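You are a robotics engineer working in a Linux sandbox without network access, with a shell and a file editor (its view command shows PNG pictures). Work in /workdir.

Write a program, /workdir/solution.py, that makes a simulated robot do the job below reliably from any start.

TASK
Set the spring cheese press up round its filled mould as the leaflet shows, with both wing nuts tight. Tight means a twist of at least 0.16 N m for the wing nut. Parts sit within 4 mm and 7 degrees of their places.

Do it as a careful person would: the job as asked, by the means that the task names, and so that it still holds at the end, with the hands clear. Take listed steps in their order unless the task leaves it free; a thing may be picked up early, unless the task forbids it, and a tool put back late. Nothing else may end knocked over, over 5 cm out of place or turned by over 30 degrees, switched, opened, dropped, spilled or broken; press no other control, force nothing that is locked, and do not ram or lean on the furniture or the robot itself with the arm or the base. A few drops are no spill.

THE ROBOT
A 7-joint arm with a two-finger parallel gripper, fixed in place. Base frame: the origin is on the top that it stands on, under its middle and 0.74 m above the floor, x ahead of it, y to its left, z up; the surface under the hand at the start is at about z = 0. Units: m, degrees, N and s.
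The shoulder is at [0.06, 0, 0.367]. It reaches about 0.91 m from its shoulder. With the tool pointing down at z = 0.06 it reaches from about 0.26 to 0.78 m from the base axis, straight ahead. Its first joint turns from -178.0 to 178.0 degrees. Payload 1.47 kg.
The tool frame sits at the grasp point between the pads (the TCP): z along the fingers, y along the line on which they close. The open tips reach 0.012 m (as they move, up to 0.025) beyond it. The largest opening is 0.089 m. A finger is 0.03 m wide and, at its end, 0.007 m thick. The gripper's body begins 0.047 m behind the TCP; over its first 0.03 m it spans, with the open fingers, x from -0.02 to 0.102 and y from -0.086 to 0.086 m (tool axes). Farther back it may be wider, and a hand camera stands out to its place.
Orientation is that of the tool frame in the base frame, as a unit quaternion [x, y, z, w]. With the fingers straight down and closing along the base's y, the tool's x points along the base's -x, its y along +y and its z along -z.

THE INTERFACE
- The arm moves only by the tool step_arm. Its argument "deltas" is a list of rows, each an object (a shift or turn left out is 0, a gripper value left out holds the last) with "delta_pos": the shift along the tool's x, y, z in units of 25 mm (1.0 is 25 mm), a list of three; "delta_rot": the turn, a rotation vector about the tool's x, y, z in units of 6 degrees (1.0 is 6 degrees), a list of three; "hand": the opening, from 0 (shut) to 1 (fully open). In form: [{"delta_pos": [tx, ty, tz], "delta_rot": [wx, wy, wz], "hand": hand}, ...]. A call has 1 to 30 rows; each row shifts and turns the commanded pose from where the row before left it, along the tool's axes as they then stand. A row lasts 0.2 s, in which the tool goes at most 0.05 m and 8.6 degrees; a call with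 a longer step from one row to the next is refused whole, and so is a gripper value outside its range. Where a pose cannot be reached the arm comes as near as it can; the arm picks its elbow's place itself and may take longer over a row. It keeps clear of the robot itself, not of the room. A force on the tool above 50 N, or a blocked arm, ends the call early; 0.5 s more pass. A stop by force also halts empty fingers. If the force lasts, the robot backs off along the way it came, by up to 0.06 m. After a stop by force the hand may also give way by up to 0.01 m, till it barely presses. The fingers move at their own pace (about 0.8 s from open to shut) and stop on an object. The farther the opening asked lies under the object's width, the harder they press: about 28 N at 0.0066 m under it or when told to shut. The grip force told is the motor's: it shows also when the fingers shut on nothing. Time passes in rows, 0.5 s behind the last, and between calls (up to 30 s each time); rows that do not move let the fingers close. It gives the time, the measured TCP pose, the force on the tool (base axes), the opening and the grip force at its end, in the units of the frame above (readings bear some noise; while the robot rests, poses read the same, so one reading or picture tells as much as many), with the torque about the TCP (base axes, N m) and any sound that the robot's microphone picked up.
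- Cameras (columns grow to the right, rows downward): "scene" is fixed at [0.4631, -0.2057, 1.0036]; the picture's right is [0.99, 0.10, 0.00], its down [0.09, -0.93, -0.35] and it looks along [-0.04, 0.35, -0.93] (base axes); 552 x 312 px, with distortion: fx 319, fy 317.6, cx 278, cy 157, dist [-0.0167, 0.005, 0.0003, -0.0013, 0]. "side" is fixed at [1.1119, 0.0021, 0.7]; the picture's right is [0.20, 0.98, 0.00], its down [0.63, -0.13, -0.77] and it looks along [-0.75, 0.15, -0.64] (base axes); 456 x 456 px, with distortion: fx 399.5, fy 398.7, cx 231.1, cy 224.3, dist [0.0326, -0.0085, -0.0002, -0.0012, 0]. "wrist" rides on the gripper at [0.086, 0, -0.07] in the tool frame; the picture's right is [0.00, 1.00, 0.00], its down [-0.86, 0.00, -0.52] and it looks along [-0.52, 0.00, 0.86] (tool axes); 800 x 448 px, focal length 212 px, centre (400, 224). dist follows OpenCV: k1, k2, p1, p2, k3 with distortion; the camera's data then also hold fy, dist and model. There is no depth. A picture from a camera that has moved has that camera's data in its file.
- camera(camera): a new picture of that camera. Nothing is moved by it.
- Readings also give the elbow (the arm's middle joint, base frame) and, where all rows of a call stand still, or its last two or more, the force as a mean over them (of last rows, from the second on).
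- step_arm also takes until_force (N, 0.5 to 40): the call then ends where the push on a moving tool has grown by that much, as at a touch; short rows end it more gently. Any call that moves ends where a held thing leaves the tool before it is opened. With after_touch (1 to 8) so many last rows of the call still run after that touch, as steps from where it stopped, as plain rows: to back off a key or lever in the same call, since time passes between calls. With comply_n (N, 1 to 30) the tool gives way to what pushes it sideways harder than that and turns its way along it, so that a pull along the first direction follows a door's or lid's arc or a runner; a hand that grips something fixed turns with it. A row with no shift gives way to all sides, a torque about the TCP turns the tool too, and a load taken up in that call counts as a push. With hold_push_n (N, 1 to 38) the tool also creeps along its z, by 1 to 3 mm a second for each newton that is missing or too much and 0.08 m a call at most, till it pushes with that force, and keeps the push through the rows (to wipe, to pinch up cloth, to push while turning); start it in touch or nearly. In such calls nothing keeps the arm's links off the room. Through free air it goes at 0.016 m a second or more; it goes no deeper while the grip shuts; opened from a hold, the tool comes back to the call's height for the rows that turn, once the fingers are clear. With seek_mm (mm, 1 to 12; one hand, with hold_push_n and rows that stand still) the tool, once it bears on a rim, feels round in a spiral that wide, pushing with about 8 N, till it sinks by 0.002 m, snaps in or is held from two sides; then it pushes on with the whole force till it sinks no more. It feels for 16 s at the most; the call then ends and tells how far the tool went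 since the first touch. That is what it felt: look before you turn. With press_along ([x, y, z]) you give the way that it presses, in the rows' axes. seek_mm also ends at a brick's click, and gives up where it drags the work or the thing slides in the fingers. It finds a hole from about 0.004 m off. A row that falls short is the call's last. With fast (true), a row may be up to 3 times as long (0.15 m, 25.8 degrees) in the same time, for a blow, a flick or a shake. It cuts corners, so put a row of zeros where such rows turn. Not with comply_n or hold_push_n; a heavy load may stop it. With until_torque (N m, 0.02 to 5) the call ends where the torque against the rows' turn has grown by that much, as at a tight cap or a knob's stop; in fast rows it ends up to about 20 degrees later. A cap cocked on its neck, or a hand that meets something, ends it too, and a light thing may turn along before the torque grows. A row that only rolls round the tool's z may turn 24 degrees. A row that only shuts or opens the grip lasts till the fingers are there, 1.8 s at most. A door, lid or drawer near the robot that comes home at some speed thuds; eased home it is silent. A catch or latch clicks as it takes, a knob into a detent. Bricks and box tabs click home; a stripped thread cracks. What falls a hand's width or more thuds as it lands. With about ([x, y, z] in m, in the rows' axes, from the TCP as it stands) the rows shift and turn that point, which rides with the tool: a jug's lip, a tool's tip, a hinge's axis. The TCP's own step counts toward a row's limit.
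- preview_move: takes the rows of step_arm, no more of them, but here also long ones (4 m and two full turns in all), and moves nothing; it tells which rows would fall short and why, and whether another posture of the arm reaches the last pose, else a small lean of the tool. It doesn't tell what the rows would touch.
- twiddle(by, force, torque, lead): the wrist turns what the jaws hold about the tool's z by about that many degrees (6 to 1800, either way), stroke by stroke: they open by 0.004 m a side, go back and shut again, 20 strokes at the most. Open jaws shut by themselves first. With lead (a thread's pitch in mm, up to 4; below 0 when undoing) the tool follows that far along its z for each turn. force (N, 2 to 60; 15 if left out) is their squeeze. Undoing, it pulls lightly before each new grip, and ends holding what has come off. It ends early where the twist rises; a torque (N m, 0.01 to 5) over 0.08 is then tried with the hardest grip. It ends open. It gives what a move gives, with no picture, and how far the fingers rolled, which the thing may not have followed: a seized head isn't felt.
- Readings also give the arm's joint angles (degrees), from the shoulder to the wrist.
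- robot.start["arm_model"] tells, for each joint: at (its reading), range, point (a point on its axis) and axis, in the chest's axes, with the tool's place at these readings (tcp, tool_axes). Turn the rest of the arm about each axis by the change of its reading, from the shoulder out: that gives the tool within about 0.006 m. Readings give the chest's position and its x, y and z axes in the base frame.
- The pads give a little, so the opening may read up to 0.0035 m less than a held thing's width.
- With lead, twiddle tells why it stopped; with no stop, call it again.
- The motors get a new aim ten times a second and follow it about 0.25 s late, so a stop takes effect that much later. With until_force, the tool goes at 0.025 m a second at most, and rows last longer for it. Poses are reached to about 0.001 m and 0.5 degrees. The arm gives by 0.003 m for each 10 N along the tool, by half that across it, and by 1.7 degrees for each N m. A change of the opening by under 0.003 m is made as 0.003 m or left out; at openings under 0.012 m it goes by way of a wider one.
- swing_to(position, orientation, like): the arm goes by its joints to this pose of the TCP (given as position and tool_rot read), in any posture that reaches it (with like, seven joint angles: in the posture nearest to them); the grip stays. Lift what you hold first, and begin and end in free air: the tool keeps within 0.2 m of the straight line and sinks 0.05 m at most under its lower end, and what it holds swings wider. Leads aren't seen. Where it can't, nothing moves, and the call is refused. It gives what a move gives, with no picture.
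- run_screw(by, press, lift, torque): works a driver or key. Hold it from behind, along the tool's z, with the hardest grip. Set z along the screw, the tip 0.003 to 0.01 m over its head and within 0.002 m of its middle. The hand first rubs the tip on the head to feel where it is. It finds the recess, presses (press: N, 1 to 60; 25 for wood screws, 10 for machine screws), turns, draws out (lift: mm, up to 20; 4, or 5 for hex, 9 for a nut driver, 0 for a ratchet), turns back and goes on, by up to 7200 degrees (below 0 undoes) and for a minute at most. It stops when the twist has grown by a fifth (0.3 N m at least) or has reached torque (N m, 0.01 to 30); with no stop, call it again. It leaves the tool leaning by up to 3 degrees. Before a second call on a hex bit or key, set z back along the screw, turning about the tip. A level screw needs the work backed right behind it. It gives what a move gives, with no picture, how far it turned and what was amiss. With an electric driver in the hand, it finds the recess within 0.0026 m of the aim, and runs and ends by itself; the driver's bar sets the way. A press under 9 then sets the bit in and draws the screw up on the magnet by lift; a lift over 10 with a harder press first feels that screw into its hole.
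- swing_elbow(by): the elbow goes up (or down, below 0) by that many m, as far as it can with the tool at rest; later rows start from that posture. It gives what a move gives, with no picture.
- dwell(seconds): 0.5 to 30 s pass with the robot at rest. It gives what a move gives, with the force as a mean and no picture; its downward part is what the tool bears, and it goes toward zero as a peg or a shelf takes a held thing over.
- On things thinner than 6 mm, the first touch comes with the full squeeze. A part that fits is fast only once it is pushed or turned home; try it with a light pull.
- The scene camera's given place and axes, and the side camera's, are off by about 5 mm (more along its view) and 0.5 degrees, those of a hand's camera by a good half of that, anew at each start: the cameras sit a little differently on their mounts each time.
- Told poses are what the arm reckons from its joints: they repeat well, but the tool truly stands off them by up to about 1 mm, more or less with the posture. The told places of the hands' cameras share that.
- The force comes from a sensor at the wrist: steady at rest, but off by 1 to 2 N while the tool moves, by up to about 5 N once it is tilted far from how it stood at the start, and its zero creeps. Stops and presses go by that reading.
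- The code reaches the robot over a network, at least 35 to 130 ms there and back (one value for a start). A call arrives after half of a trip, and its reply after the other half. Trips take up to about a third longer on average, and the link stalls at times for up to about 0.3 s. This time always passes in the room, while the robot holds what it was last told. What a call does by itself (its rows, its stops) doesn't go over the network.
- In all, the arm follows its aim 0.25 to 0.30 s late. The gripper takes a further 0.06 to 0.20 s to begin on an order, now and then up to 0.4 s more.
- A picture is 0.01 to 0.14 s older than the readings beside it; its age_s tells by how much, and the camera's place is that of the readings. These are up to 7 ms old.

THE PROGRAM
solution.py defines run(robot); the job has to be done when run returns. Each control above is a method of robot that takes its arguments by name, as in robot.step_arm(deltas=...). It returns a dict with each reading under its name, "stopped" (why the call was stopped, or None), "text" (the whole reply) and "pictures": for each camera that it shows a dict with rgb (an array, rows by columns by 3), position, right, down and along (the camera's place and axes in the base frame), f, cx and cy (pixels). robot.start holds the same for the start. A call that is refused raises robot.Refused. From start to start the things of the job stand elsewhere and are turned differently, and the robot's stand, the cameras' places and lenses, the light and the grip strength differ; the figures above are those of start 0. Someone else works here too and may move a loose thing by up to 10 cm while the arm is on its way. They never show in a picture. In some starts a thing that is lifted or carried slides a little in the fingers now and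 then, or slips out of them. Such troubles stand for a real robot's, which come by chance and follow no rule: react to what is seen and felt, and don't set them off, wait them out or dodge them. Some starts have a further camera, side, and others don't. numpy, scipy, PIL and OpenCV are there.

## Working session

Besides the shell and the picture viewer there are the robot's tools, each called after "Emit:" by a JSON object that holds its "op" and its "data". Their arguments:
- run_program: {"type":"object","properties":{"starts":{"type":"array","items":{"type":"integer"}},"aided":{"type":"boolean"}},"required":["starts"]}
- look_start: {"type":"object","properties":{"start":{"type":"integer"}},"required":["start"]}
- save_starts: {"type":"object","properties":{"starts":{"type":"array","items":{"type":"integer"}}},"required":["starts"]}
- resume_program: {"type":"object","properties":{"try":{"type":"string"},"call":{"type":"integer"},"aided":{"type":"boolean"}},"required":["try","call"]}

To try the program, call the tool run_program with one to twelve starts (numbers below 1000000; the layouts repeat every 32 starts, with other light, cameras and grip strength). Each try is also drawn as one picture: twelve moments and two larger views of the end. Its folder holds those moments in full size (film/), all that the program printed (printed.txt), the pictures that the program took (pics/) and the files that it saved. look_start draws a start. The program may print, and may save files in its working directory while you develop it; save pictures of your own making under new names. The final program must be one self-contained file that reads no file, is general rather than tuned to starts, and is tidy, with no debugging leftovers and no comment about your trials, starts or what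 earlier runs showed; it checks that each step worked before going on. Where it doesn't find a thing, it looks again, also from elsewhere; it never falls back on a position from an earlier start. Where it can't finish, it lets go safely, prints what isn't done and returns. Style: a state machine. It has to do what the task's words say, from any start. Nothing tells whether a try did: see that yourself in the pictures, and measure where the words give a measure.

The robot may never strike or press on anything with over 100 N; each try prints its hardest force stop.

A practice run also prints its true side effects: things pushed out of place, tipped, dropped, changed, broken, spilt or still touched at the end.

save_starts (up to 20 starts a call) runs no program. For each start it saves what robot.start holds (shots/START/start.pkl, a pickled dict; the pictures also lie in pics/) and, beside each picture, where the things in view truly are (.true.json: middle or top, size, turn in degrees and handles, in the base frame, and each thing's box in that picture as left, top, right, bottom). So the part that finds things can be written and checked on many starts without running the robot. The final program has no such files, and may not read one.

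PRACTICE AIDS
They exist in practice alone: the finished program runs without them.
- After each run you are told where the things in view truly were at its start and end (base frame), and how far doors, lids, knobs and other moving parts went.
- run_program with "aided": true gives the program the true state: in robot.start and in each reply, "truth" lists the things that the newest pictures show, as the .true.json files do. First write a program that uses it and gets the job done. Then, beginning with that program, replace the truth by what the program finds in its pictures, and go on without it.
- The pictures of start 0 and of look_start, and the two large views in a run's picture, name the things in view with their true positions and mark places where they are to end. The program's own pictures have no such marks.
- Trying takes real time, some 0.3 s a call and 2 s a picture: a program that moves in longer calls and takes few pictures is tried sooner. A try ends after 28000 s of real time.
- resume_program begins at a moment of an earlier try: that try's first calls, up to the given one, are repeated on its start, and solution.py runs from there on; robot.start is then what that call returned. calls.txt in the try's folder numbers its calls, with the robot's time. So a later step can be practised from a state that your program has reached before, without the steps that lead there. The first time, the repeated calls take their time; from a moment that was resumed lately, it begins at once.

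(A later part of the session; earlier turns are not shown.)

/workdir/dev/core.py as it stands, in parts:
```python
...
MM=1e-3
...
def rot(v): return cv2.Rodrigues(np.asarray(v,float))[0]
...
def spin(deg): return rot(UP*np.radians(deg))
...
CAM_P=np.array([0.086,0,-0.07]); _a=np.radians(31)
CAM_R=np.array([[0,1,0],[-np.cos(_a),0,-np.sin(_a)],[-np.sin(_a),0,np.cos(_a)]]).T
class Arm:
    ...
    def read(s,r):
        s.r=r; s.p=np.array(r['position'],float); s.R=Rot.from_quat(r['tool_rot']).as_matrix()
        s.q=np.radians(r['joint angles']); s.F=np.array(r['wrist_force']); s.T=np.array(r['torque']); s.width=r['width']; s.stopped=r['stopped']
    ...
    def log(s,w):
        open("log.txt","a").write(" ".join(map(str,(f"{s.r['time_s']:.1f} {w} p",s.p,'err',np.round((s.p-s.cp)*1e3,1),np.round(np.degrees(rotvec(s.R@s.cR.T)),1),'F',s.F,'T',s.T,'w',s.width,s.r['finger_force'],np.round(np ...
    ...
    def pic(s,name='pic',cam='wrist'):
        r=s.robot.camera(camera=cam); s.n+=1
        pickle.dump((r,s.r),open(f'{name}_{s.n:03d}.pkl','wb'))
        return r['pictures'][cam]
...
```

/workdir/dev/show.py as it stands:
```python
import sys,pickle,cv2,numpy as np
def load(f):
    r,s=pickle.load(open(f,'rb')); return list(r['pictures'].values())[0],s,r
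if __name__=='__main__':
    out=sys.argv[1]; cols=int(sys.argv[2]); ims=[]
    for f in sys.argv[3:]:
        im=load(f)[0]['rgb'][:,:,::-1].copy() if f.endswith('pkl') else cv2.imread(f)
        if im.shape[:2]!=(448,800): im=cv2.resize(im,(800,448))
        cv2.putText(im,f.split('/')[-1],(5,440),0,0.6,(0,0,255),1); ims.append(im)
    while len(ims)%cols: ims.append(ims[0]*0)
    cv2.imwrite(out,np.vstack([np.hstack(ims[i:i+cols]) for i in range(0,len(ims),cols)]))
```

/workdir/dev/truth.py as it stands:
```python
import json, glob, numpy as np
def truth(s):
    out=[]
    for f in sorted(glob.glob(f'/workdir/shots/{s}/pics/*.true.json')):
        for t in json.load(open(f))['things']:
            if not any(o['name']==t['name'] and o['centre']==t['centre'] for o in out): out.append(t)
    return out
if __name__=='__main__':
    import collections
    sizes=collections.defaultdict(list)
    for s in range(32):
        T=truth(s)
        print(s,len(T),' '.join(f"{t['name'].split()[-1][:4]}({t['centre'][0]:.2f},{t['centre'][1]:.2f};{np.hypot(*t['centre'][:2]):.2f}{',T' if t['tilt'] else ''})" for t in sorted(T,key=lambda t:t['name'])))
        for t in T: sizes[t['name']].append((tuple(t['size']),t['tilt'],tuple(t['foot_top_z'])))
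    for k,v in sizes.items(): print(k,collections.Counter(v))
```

View /workdir/dev/v.png

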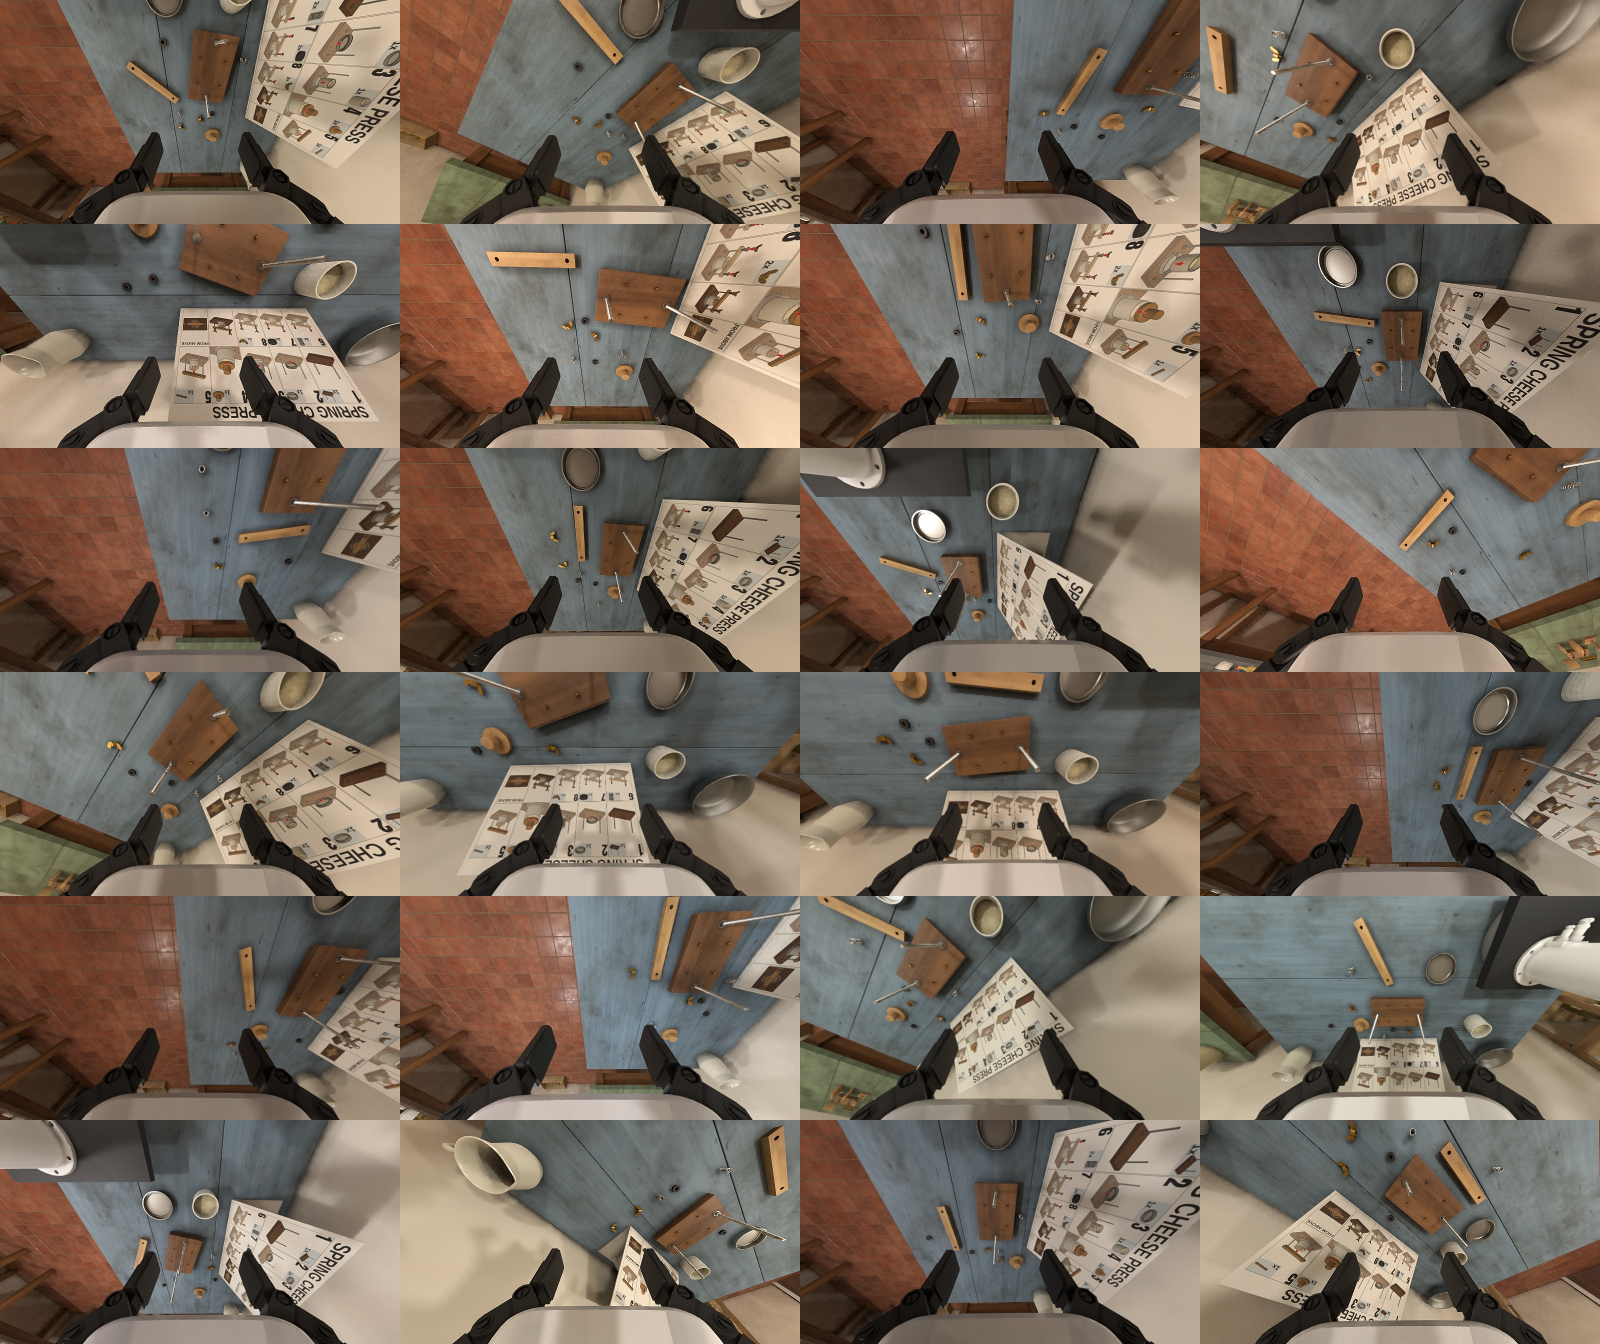

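```bash
cd /workdir; cat > dev/t1.py <<'E'
import sys; sys.path.insert(0,'dev')
from show import load
import numpy as np, cv2, pickle
ims=[]
for s,n in ((2,1),(2,3),(11,3),(9,1),(0,3),(8,5)):
    im=load(f'runs/007_start{s}/sv_00{n}.pkl')[0]['rgb']
    f=cv2.GaussianBlur(im.astype(np.float32),(0,0),1.0)+4
    L=np.log(f); w=L[...,0]-0.5*(L[...,1]+L[...,2])
    h,e=np.histogram(w[:380],bins=np.arange(-0.4,0.4,0.04)); print(s,h//1000)
    ims.append(cv2.applyColorMap(np.clip((w+0.3)/0.7*255,0,255).astype(np.uint8),cv2.COLORMAP_TURBO))
cv2.imwrite('dev/v.png',np.vstack([np.hstack(ims[i:i+2]) for i in range(0,6,2)]))
print(load('runs/007_start2/sv_005.pkl')[0]['rgb'][100:102,200:203])
E
python3 dev/t1.py
```

```text
2 [ 0  0  0  0  0  0  0 30 57 17 11 26 24 56 17  7  4  3  2]
2 [ 0  0  0  0  0  0  3 57 48  6  2  5 22 44 29  6  5  3  1]
11 [ 0  0  0  0  0  0  0  0  1 56 46  3  2  7 32 48 17  3  3]
9 [ 0  0  0  0  0  0  0  0 20 94 46  6  2 11 25 34 16  7  3]
0 [ 0  0  0  0  0  0  0 21 87 20  2  3  4 40 51 18  4  2  2]
8 [ 0  0  0  0  0  0  0  0  3 51 34 14 15 27 59 35 11  5  3]
[[[ 94 107 107]
  [ 99 110 110]
  [ 98 111 109]]

 [[ 97 109 109]
  [ 96 107 108]
  [ 97 109 107]]]
```

View /workdir/dev/v.png

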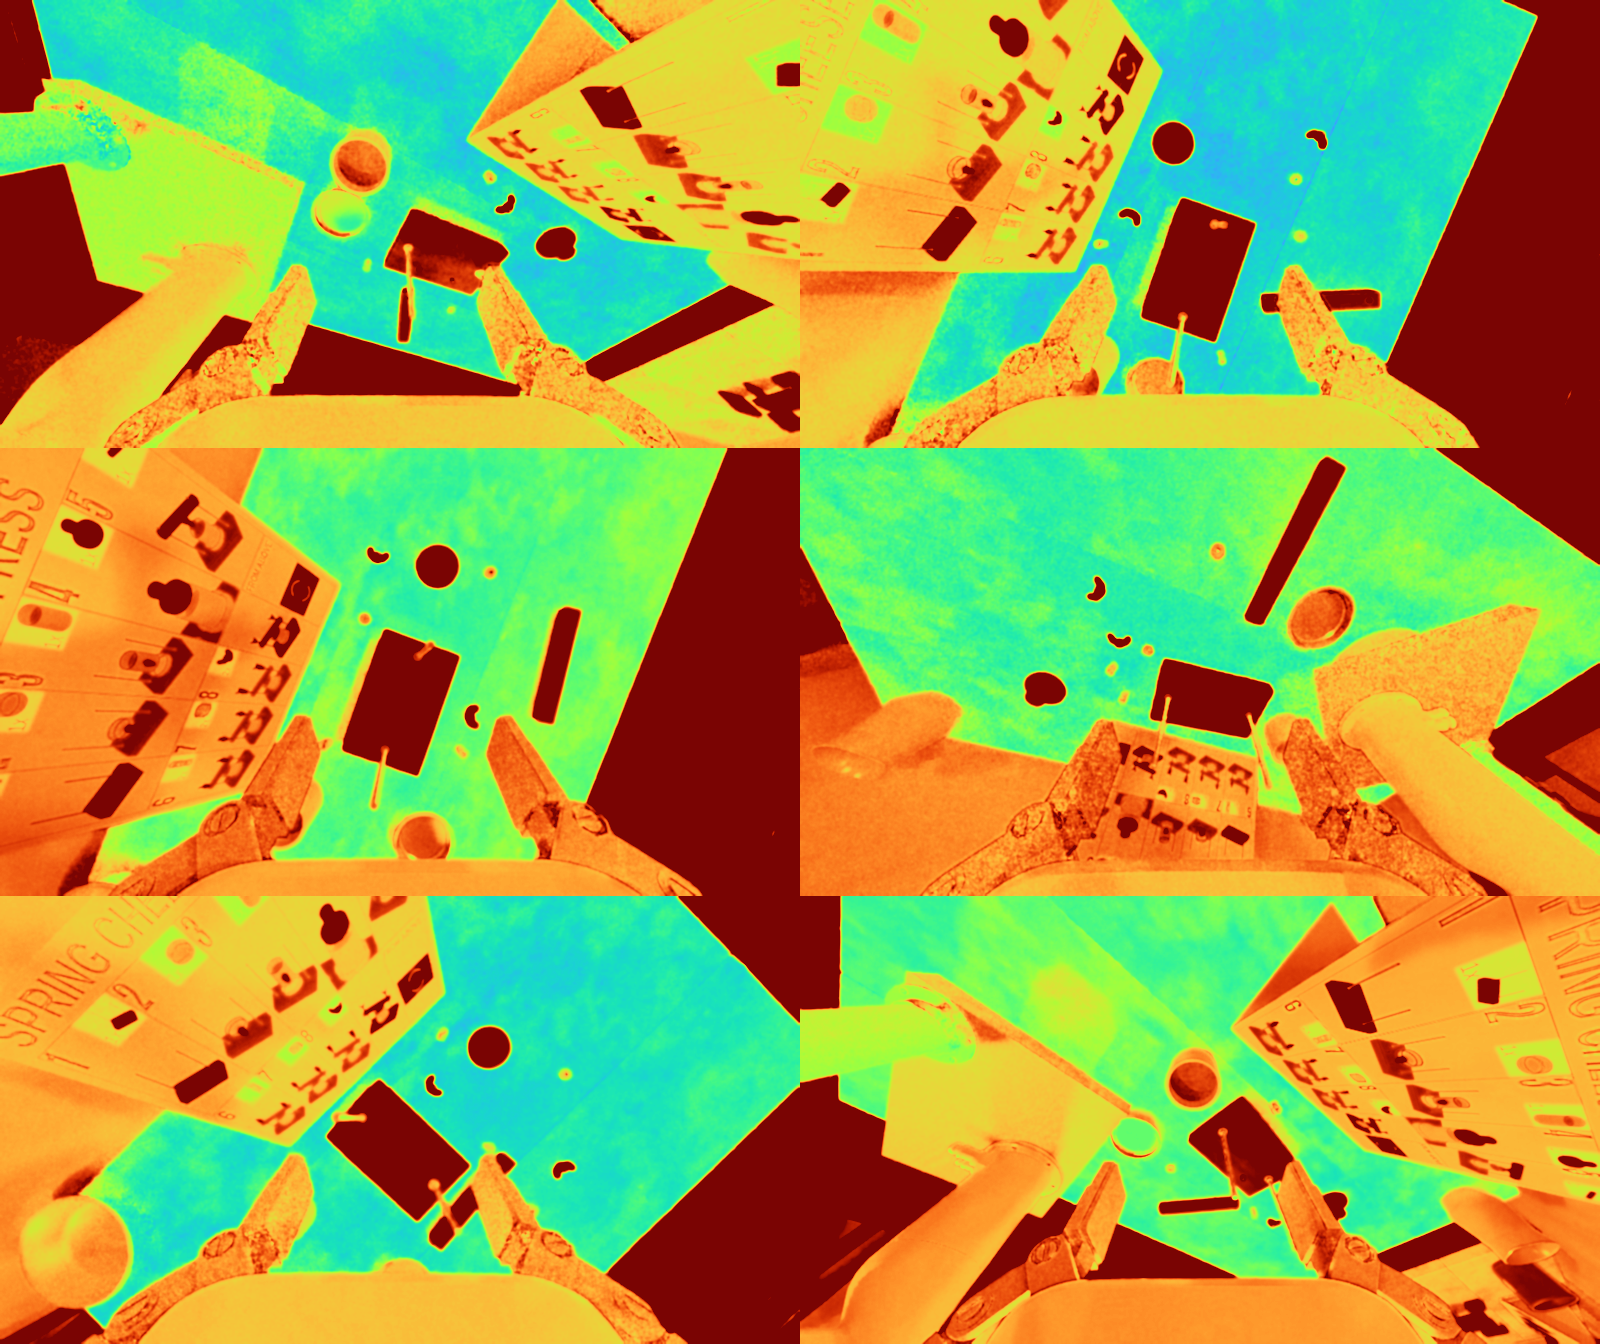

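```bash
cd /workdir; cat > dev/vis.py <<'E'
class View:
    def __init__(s,pic,mount):
        s.rgb=pic['rgb']; s.f=pic['f']; s.c=np.array([pic['cx'],pic['cy']])-0.5
        C=Rot.from_matrix(np.array([pic['right'],pic['down'],pic['along']]).T).as_matrix()
        s.R=C@CAM_R.T; s.p=np.array(pic['position'])-s.R@CAM_P; s.mount=mount
        L=np.log(cv2.GaussianBlur(s.rgb.astype(np.float32),(0,0),0.8)+4)
        s.luma=L.mean(2); w=L[...,0]-0.5*(L[...,1]+L[...,2])
        soft=cv2.GaussianBlur(w,(0,0),1.5)
        h,e=np.histogram(soft[:370][s.luma[:370]>3.7],bins=np.arange(-0.4,0.2,0.01)); h=ndimage.gaussian_filter1d(h.astype(float),1.5)
        pk=[i for i in range(1,len(h)-1) if h[i]>=h[i-1] and h[i]>=h[i+1] and h[i]>0.15*h.max()]
        s.w0=e[pk[0]]+0.005; s.warm=w-s.w0
        s.table=(soft-s.w0<0.1)
    def camera(s,mount=None):
        m=s.mount if mount is None else mount
        return s.p+s.R@(CAM_P+m[:3]),s.R@CAM_R@rot(m[3:])
    def project(s,P,mount=None):
        c,C=s.camera(mount); Q=(np.asarray(P)-c)@C
        return Q[...,:2]/np.maximum(Q[...,2:],1e-3)*s.f+s.c
    def ground(s,uv,z=0,mount=None):
        c,C=s.camera(mount); uv=np.asarray(uv,float)
        d=np.concatenate([(uv-s.c)/s.f,np.ones(uv.shape[:-1]+(1,))],-1)@C.T
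        return c+d*((z-c[2])/np.minimum(d[...,2:],-1e-3))
def sample(img,uv,border=0):
    uv=np.asarray(uv,np.float32); sh=uv.shape[:-1]
    if uv.ndim==3: return cv2.remap(img,uv,None,cv2.INTER_LINEAR,borderValue=border)
    return cv2.remap(img,uv.reshape(-1,1,2),None,cv2.INTER_LINEAR,borderValue=border).reshape(sh+img.shape[2:])
def grid(centre,half,cell,z=0):
    t=np.arange(-half,half+cell/2,cell); X,Y=np.meshgrid(centre[0]+t,centre[1]+t)
    return np.dstack([X,Y,np.full_like(X,z)])
def calibrate(views,centre,mount,verbose=False):
    cell=1.5*MM; G=grid(centre,0.5,cell)
    for it in range(2):
        tops=[]
        for v in views:
            uv=v.project(G); ok=sample(cv2.erode(v.table.astype(np.uint8),np.ones((5,5))).astype(np.float32),uv)>0.99
            c,_=v.camera(); ok&=np.linalg.norm(G-c,axis=2)<1.7*c[2]
            g=sample(v.luma,uv)*ok; m=ok.astype(np.float32)
            blur=lambda sg: cv2.GaussianBlur(g,(0,0),sg)/(cv2.GaussianBlur(m,(0,0),sg)+1e-4)
            band=(blur(1.0)-blur(4))*ok
            tops.append((np.clip(128+127*np.tanh(band*15),0,255).astype(np.uint8),cv2.erode(ok.astype(np.uint8),np.ones((25,25)))))
        pairs=[]
        for i in range(len(views)):
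            for j in range(i):
                both=tops[i][1]&tops[j][1]
                pts=cv2.goodFeaturesToTrack(tops[i][0],60,0.02,15,mask=both,blockSize=15)
                if pts is None: continue
                to,st,err=cv2.calcOpticalFlowPyrLK(tops[i][0],tops[j][0],pts,None,winSize=(31,31),maxLevel=1-it)
                keep=st.ravel()>0
                a,b=[np.c_[G[0,0,:2]+x.reshape(-1,2)[keep]*cell,np.zeros(keep.sum())] for x in (pts,to)]
                pairs.append((views[i],views[i].project(a),views[j],views[j].project(b)))
        def res(m):
            return np.concatenate([(v.ground(a,0,m)-w.ground(b,0,m))[:,:2].ravel() for v,a,w,b in pairs]+[m[:3]*0.2,m[3:]*0.1])/MM
        fit=optimize.least_squares(res,mount.copy(),loss='cauchy',f_scale=0.7,x_scale=MM)
        mount[:]=fit.x
        if verbose: print(' n',len(fit.fun)//2,'med res',np.median(np.abs(fit.fun)).round(2),'in',np.mean(np.abs(fit.fun)<1.5).round(2),(mount[:3]/MM).round(2),np.degrees(mount[3:]).round(3))
E
cat > dev/t2.py <<'E'
exec(open('/workdir/dev/core.py').read()); exec(open('/workdir/dev/vis.py').read())
import sys; sys.path.insert(0,'/workdir/dev')
from show import load
from truth import truth
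out={}
for s in range(12):
    mount=np.zeros(6); V=[View(load(f'runs/007_start{s}/sv_00{n}.pkl')[0],mount) for n in range(6)]
    b=[t for t in truth(s) if t['name']=='press base'][0]['centre']
    t=time.time(); print(s,np.round([v.w0 for v in V],2)); calibrate(V,b,mount,True); out[s]=mount.copy()
    # finger tips
    v=V[3]; g=np.median([x.rgb[...,1] for x in V],0)
    print('    tip pred',v.project(v.p+np.array([[0.015,-0.0445,0.012],[0.015,0.0445,0.012]])@v.R.T).round(1).ravel(),'t %.1f'%(time.time()-t))
pickle.dump(out,open('dev/mounts.pkl','wb'))
E
python3 dev/t2.py
```

```text
0 [-0.04 -0.04 -0.06 -0.06 -0.07 -0.07]
 n 761 med res 0.58 in 0.76 [-1.34  3.54 -2.62] [-0.27   0.233 -0.003]
 n 776 med res 0.51 in 0.84 [-1.29  3.47 -2.51] [-0.292  0.245 -0.002]
    tip pred [304.6 254.2 478.7 254.1] t 0.5
1 [-0.1  -0.08 -0.08 -0.09 -0.1  -0.11]
 n 760 med res 0.39 in 0.88 [-3.67  3.1   2.1 ] [-0.072  0.028 -0.085]
 n 758 med res 0.38 in 0.9 [-3.75  3.08  2.08] [-0.065  0.029 -0.079]
    tip pred [301.5 257.  484.4 257.3] t 0.5
2 [-0.07 -0.06 -0.07 -0.08 -0.09 -0.09]
 n 788 med res 0.57 in 0.78 [0.64 1.58 0.04] [ 0.068  0.19  -0.132]
 n 797 med res 0.57 in 0.8 [ 0.63  1.56 -0.  ] [ 0.069  0.191 -0.128]
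    tip pred [307.4 261.5 483.5 261.8] t 0.5
3 [-0.08 -0.09 -0.09 -0.08 -0.08 -0.06]
 n 773 med res 0.63 in 0.8 [-0.59  0.86 -7.01] [ 0.212  0.098 -0.172]
 n 778 med res 0.63 in 0.81 [-0.59  0.83 -7.09] [ 0.215  0.101 -0.172]
    tip pred [313.6 251.3 481.2 251.8] t 0.5
4 [-0.08 -0.09 -0.09 -0.08 -0.07 -0.06]
 n 661 med res 0.36 in 0.9 [ 2.18 -0.31 -1.19] [ 0.127 -0.115 -0.127]
 n 659 med res 0.35 in 0.9 [ 2.25 -0.33 -1.18] [ 0.12  -0.114 -0.128]
    tip pred [314.  262.5 487.1 263. ] t 0.4
5 [-0.07 -0.05 -0.07 -0.07 -0.08 -0.08]
 n 772 med res 0.82 in 0.73 [-0.03  2.34 -3.83] [-0.193  0.032  0.009]
 n 790 med res 0.75 in 0.77 [ 0.18  2.16 -3.89] [-0.216  0.045  0.016]
    tip pred [309.7 255.  480.7 254.9] t 0.5
6 [-0.01 -0.02 -0.02 -0.01 -0.   -0.  ]
 n 783 med res 0.67 in 0.79 [ 0.83 -4.08 -1.03] [ 0.16  -0.022  0.138]
 n 801 med res 0.68 in 0.81 [ 0.66 -4.04 -1.14] [ 0.176 -0.026  0.141]
    tip pred [320.4 260.8 494.9 260.4] t 0.5
7 [-0.09 -0.09 -0.09 -0.08 -0.07 -0.06]
 n 642 med res 0.61 in 0.8 [ 1.94  0.54 -0.89] [0.1   0.346 0.181]
 n 639 med res 0.61 in 0.83 [ 2.    0.46 -0.92] [0.096 0.355 0.182]
    tip pred [310.3 263.  484.  262.3] t 0.5
8 [-0.02 -0.03 -0.03 -0.02 -0.01 -0.  ]
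 n 697 med res 0.4 in 0.92 [ 4.99 -0.86 -4.85] [-0.228  0.02   0.21 ]
 n 715 med res 0.4 in 0.92 [ 5.   -0.9  -4.91] [-0.224  0.025  0.205]
    tip pred [318.3 261.  484.2 260.4] t 0.5
9 [-0.   -0.01 -0.01 -0.    0.01  0.01]
 n 612 med res 0.74 in 0.78 [ 1.24 -1.13  2.28] [0.146 0.134 0.019]
 n 627 med res 0.7 in 0.78 [ 1.25 -1.09  2.23] [0.15  0.132 0.015]
    tip pred [311.7 266.  490.5 265.9] t 0.5
10 [-0.05 -0.05 -0.05 -0.04 -0.03 -0.02]
 n 641 med res 0.6 in 0.75 [ 1.51  0.24 -0.77] [-0.472  0.42   0.373]
 n 624 med res 0.51 in 0.86 [ 1.36  0.2  -0.85] [-0.447  0.423  0.36 ]
    tip pred [310.5 260.4 484.5 259. ] t 0.5
11 [ 0.01  0.02  0.01 -0.   -0.01 -0.01]
 n 697 med res 0.61 in 0.81 [-1.84 -1.96  3.52] [0.077 0.064 0.044]
 n 690 med res 0.58 in 0.83 [-1.84 -1.92  3.55] [0.073 0.06  0.047]
    tip pred [311.5 262.8 495.  262.6] t 0.5
```

```bash
cd /workdir; cat > dev/t3.py <<'E'
exec(open('/workdir/dev/core.py').read()); exec(open('/workdir/dev/vis.py').read())
import sys; sys.path.insert(0,'/workdir/dev')
from show import load
M=pickle.load(open('dev/mounts.pkl','rb')); ims=[]
for s in range(12):
    V=[View(load(f'runs/007_start{s}/sv_00{n}.pkl')[0],M[s]) for n in range(6)]; v=V[0]
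    g=np.median([x.rgb for x in V],0)
    # rectify onto the tool plane x=+0.015
    Y,Z=np.meshgrid(np.r_[np.arange(-0.058,-0.036,0.0001),np.arange(0.036,0.058,0.0001)],np.arange(0.020,-0.008,-0.0001))
    P=v.p+np.dstack([np.full_like(Y,0.015),Y,Z])@v.R.T
    im=cv2.remap(g.astype(np.float32),v.project(P).astype(np.float32),None,cv2.INTER_CUBIC)
    im=np.clip((im/120)**0.6*255,0,255).astype(np.uint8)[:,:,::-1].copy()
    im[80,::3]=(0,0,255); im[::3,135]=(0,0,255); im[::3,220+85]=(0,0,255); ims.append(im)
cv2.imwrite('dev/v.png',np.vstack([np.hstack(ims[i:i+3]) for i in range(0,12,3)]))
E
python3 dev/t3.py
```

```text
/workdir/dev/t3.py:12: RuntimeWarning: invalid value encountered in power
  im=np.clip((im/120)**0.6*255,0,255).astype(np.uint8)[:,:,::-1].copy()
/workdir/dev/t3.py:12: RuntimeWarning: invalid value encountered in cast
  im=np.clip((im/120)**0.6*255,0,255).astype(np.uint8)[:,:,::-1].copy()
```

View /workdir/dev/v.png

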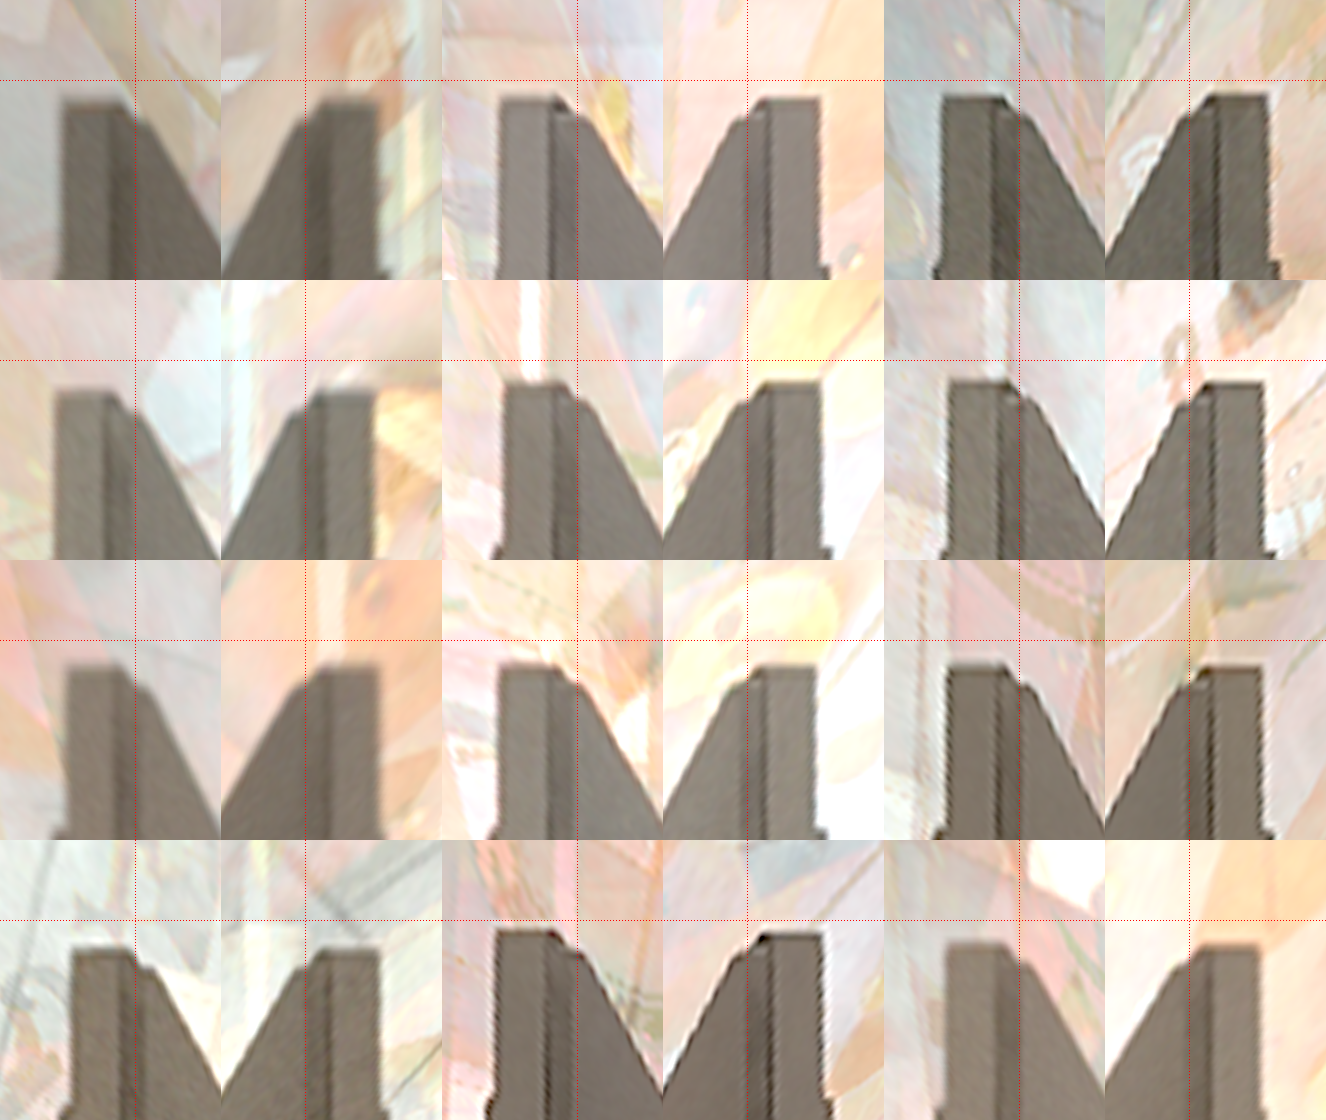

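```bash
cd /workdir; cat >> dev/vis.py <<'E'
def ring(r,z,n=48):
    a=np.linspace(0,2*np.pi,n,endpoint=False); c,s=np.cos(a),np.sin(a)
    return np.c_[r*c,r*s,np.full(n,z)],np.c_[-s,c,0*a]
def seg(a,b,n=20):
    a,b=np.array(a,float),np.array(b,float); t=(np.arange(n)[:,None]+0.5)/n
    return a+(b-a)*t,np.tile((b-a)/np.linalg.norm(b-a),(n,1))
def grads(v):
    if not hasattr(v,'g'):
        f=np.dstack([v.luma,v.warm]); v.g=[cv2.Sobel(f,cv2.CV_32F,1,0)/8,cv2.Sobel(f,cv2.CV_32F,0,1)/8]
    return v.g
def edge_strength(v,P,T):
    uv=v.project(P); t=v.project(P+T*1e-4)-uv; t/=np.linalg.norm(t,axis=-1,keepdims=True)+1e-12
    gx,gy=grads(v)
    g=np.stack([ndimage.map_coordinates(gx[...,k],[uv[...,1],uv[...,0]],order=1)*t[...,1]-ndimage.map_coordinates(gy[...,k],[uv[...,1],uv[...,0]],order=1)*t[...,0] for k in range(2)],-1)
    return np.linalg.norm(g,axis=-1)
E
cat > dev/t4.py <<'E'
exec(open('/workdir/dev/core.py').read()); exec(open('/workdir/dev/vis.py').read())
import sys; sys.path.insert(0,'/workdir/dev')
from show import load
M=pickle.load(open('dev/mounts.pkl','rb'))[0]
L=lambda n: View(load(f'runs/005_start0/{n}.pkl')[0],M)
def fitring(names,c,r,z,label):
    V=[L(n) for n in names]
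    def sc(x):
        P,T=ring(x[2],x[3],90); return -sum(np.sqrt(edge_strength(v,P+[x[0],x[1],0],T)+1e-3).mean() for v in V)
    best=None
    rng=np.random.default_rng(0)
    for k in range(12):
        x0=np.array([c[0],c[1],r,z])+rng.normal(size=4)*[.7,.7,.5,.7]*MM*(k>0)
        f=optimize.minimize(lambda x: sc(x*MM),x0/MM,method='Nelder-Mead',options=dict(initial_simplex=x0/MM+np.vstack([np.zeros(4),np.eye(4)*0.6]),xatol=0.02,fatol=1e-4))
        if best is None or f.fun<best.fun: best=f
    print(label,best.x.round(1),round(-best.fun/len(V),3))
fitring(['dish_005','dish_006'],(0.193,0.119),0.054,0.02,'dish out')
fitring(['dish_005','dish_006'],(0.193,0.119),0.050,0.02,'dish in')
fitring(['mould_007','mould_008'],(0.135,0.369),0.042,0.072,'mould out')
fitring(['mould_007','mould_008'],(0.135,0.369),0.039,0.072,'mould in')
for z in (0.045,0.05,0.055): fitring(['mould_007','mould_008'],(0.135,0.369),0.039,z,'curd')
fitring(['follower_009','follower_010','fing_028'],(0.655,0.25),0.038,0.012,'disc')
fitring(['follower_009','follower_010','fing_028'],(0.655,0.25),0.017,0.044,'knob')
fitring(['collar_015','collar_016'],(0.469,0.046),0.012,0.009,'collar')
fitring(['collar_015','collar_016'],(0.469,0.046),0.0048,0.009,'collar hole')
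fitring(['spring_013','spring_014'],(0.579,0.409),0.0075,0.028,'spring')
fitring(['spring_013','spring_014'],(0.579,0.409),0.005,0.028,'spring in')
fitring(['bar_011','bar_012'],(0.399+0.0875,0.145+0.009),0.005,0.018,'bar hole')
fitring(['bar_011','bar_012'],(0.399-0.0875,0.145-0.009),0.005,0.018,'bar hole')
def rect(n,c,half,z,cell,yaw=0):
    v=L(n); G=(grid((0,0),half,cell,z))@spin(yaw).T+[c[0],c[1],0]
    im=cv2.remap(v.rgb,v.project(G).astype(np.float32),None,cv2.INTER_CUBIC)[::-1,:,::-1]; im=np.clip(im*1.5,0,255).astype(np.uint8).copy()
    im[::50,::5]=(0,0,255); im[::5,::50]=(0,0,255); return im[:600,:600]
cv2.imwrite('dev/v.png',np.vstack([np.hstack([rect('nut_022',(0.567,0.064),0.03,0.0098,1e-4,-16),rect('nut_024',(0.499,0.351),0.03,0.0098,1e-4,73),rect('bar_011',(0.399,0.145),0.12,0.018,4e-4,6)]),
 np.hstack([rect(n,(0.367,0.312),0.12,0.025,4e-4,-88) for n in ('base_003','high_001','mould_007')])]))
E
python3 dev/t4.py
```

```text
Traceback (most recent call last):
  File "/workdir/dev/t4.py", line 17, in <module>
    fitring(['dish_005','dish_006'],(0.193,0.119),0.054,0.02,'dish out')
    ~~~~~~~^^^^^^^^^^^^^^^^^^^^^^^^^^^^^^^^^^^^^^^^^^^^^^^^^^^^^^^^^^^^^
  File "/workdir/dev/t4.py", line 14, in fitring
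    f=optimize.minimize(lambda x: sc(x*MM),x0/MM,method='Nelder-Mead',options=dict(initial_simplex=x0/MM+np.vstack([np.zeros(4),np.eye(4)*0.6]),xatol=0.02,fatol=1e-4))
  File "/workdir/dev/t4.py", line 14, in <lambda>
    f=optimize.minimize(lambda x: sc(x*MM),x0/MM,method='Nelder-Mead',options=dict(initial_simplex=x0/MM+np.vstack([np.zeros(4),np.eye(4)*0.6]),xatol=0.02,fatol=1e-4))
                                  ~~^^^^^^
  File "/workdir/dev/t4.py", line 9, in sc
    P,T=ring(x[2],x[3],90); return -sum(np.sqrt(edge_strength(v,P+[x[0],x[1],0],T)+1e-3).mean() for v in V)
                                    ~~~^^^^^^^^^^^^^^^^^^^^^^^^^^^^^^^^^^^^^^^^^^^^^^^^^^^^^^^^^^^^^^^^^^^^
  File "/workdir/dev/t4.py", line 9, in <genexpr>
    P,T=ring(x[2],x[3],90); return -sum(np.sqrt(edge_strength(v,P+[x[0],x[1],0],T)+1e-3).mean() for v in V)
                                                ~~~~~~~~~~~~~^^^^^^^^^^^^^^^^^^^^^
  File "<string>", line 68, in edge_strength
  File "<string>", line 64, in grads
cv2.error: OpenCV(4.12.0) /io/opencv/modules/imgproc/src/filter.simd.hpp:3096: error: (-213:The function/feature is not implemented) Unsupported combination of buffer format (=14), and destination format (=13) in function 'getLinearColumnFilter'
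```

View /workdir/dev/v.png

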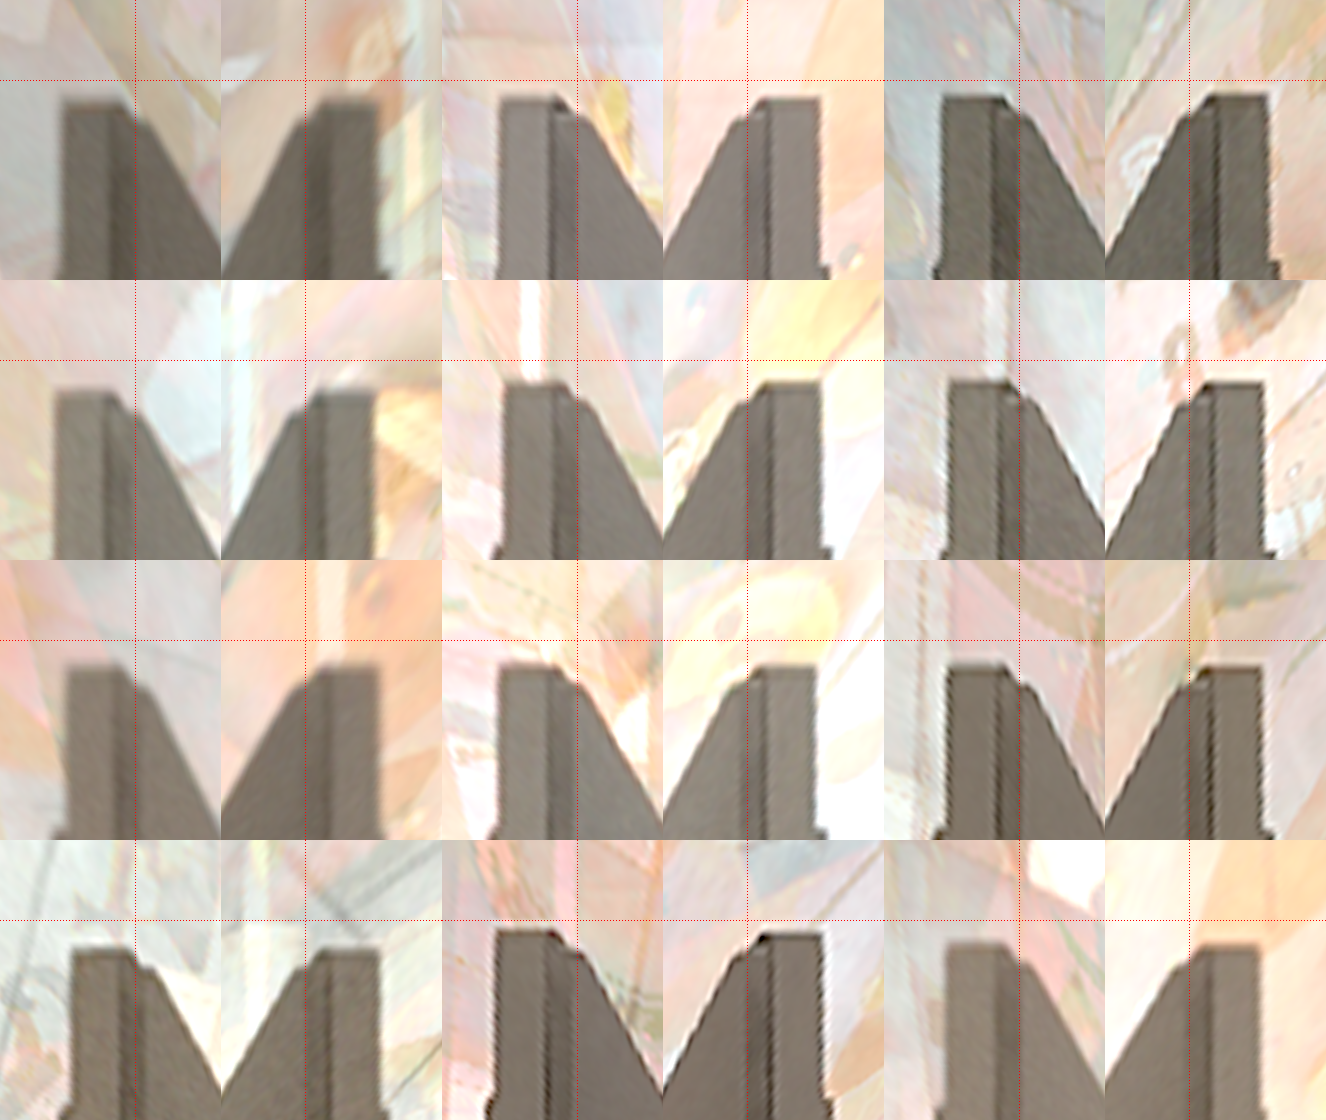

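```bash
cd /workdir; sed -i 's/s.w0=e\[pk\[0\]\]+0.005/s.w0=float(e[pk[0]]+0.005)/' dev/vis.py; rm dev/v.png; python3 dev/t4.py
```

```text
dish out [193.8 122.9  50.9  21.6] 0.416
dish in [193.3 120.7  49.9  21.6] 0.453
mould out [135.1 367.   42.9  70.7] 0.454
mould in [134.1 364.8  41.5  70.4] 0.39
curd [136.6 373.1  34.4  60.8] 0.267
curd [136.6 373.1  34.5  60.7] 0.267
curd [136.6 373.1  34.5  60.7] 0.267
disc [653.6 248.8  38.4  11. ] 0.268
knob [652.7 248.5  17.1  43. ] 0.273
collar [468.3  45.4  11.9   8.8] 0.394
collar hole [467.8  45.    3.7   7.8] 0.693
spring [577.  409.2   5.7  26.4] 0.382
spring in [581.5 406.7   2.8  28.7] 0.438
bar hole [485.  152.6   4.    8.1] 0.82
bar hole [310.6 135.6   3.2  18. ] 0.668
```

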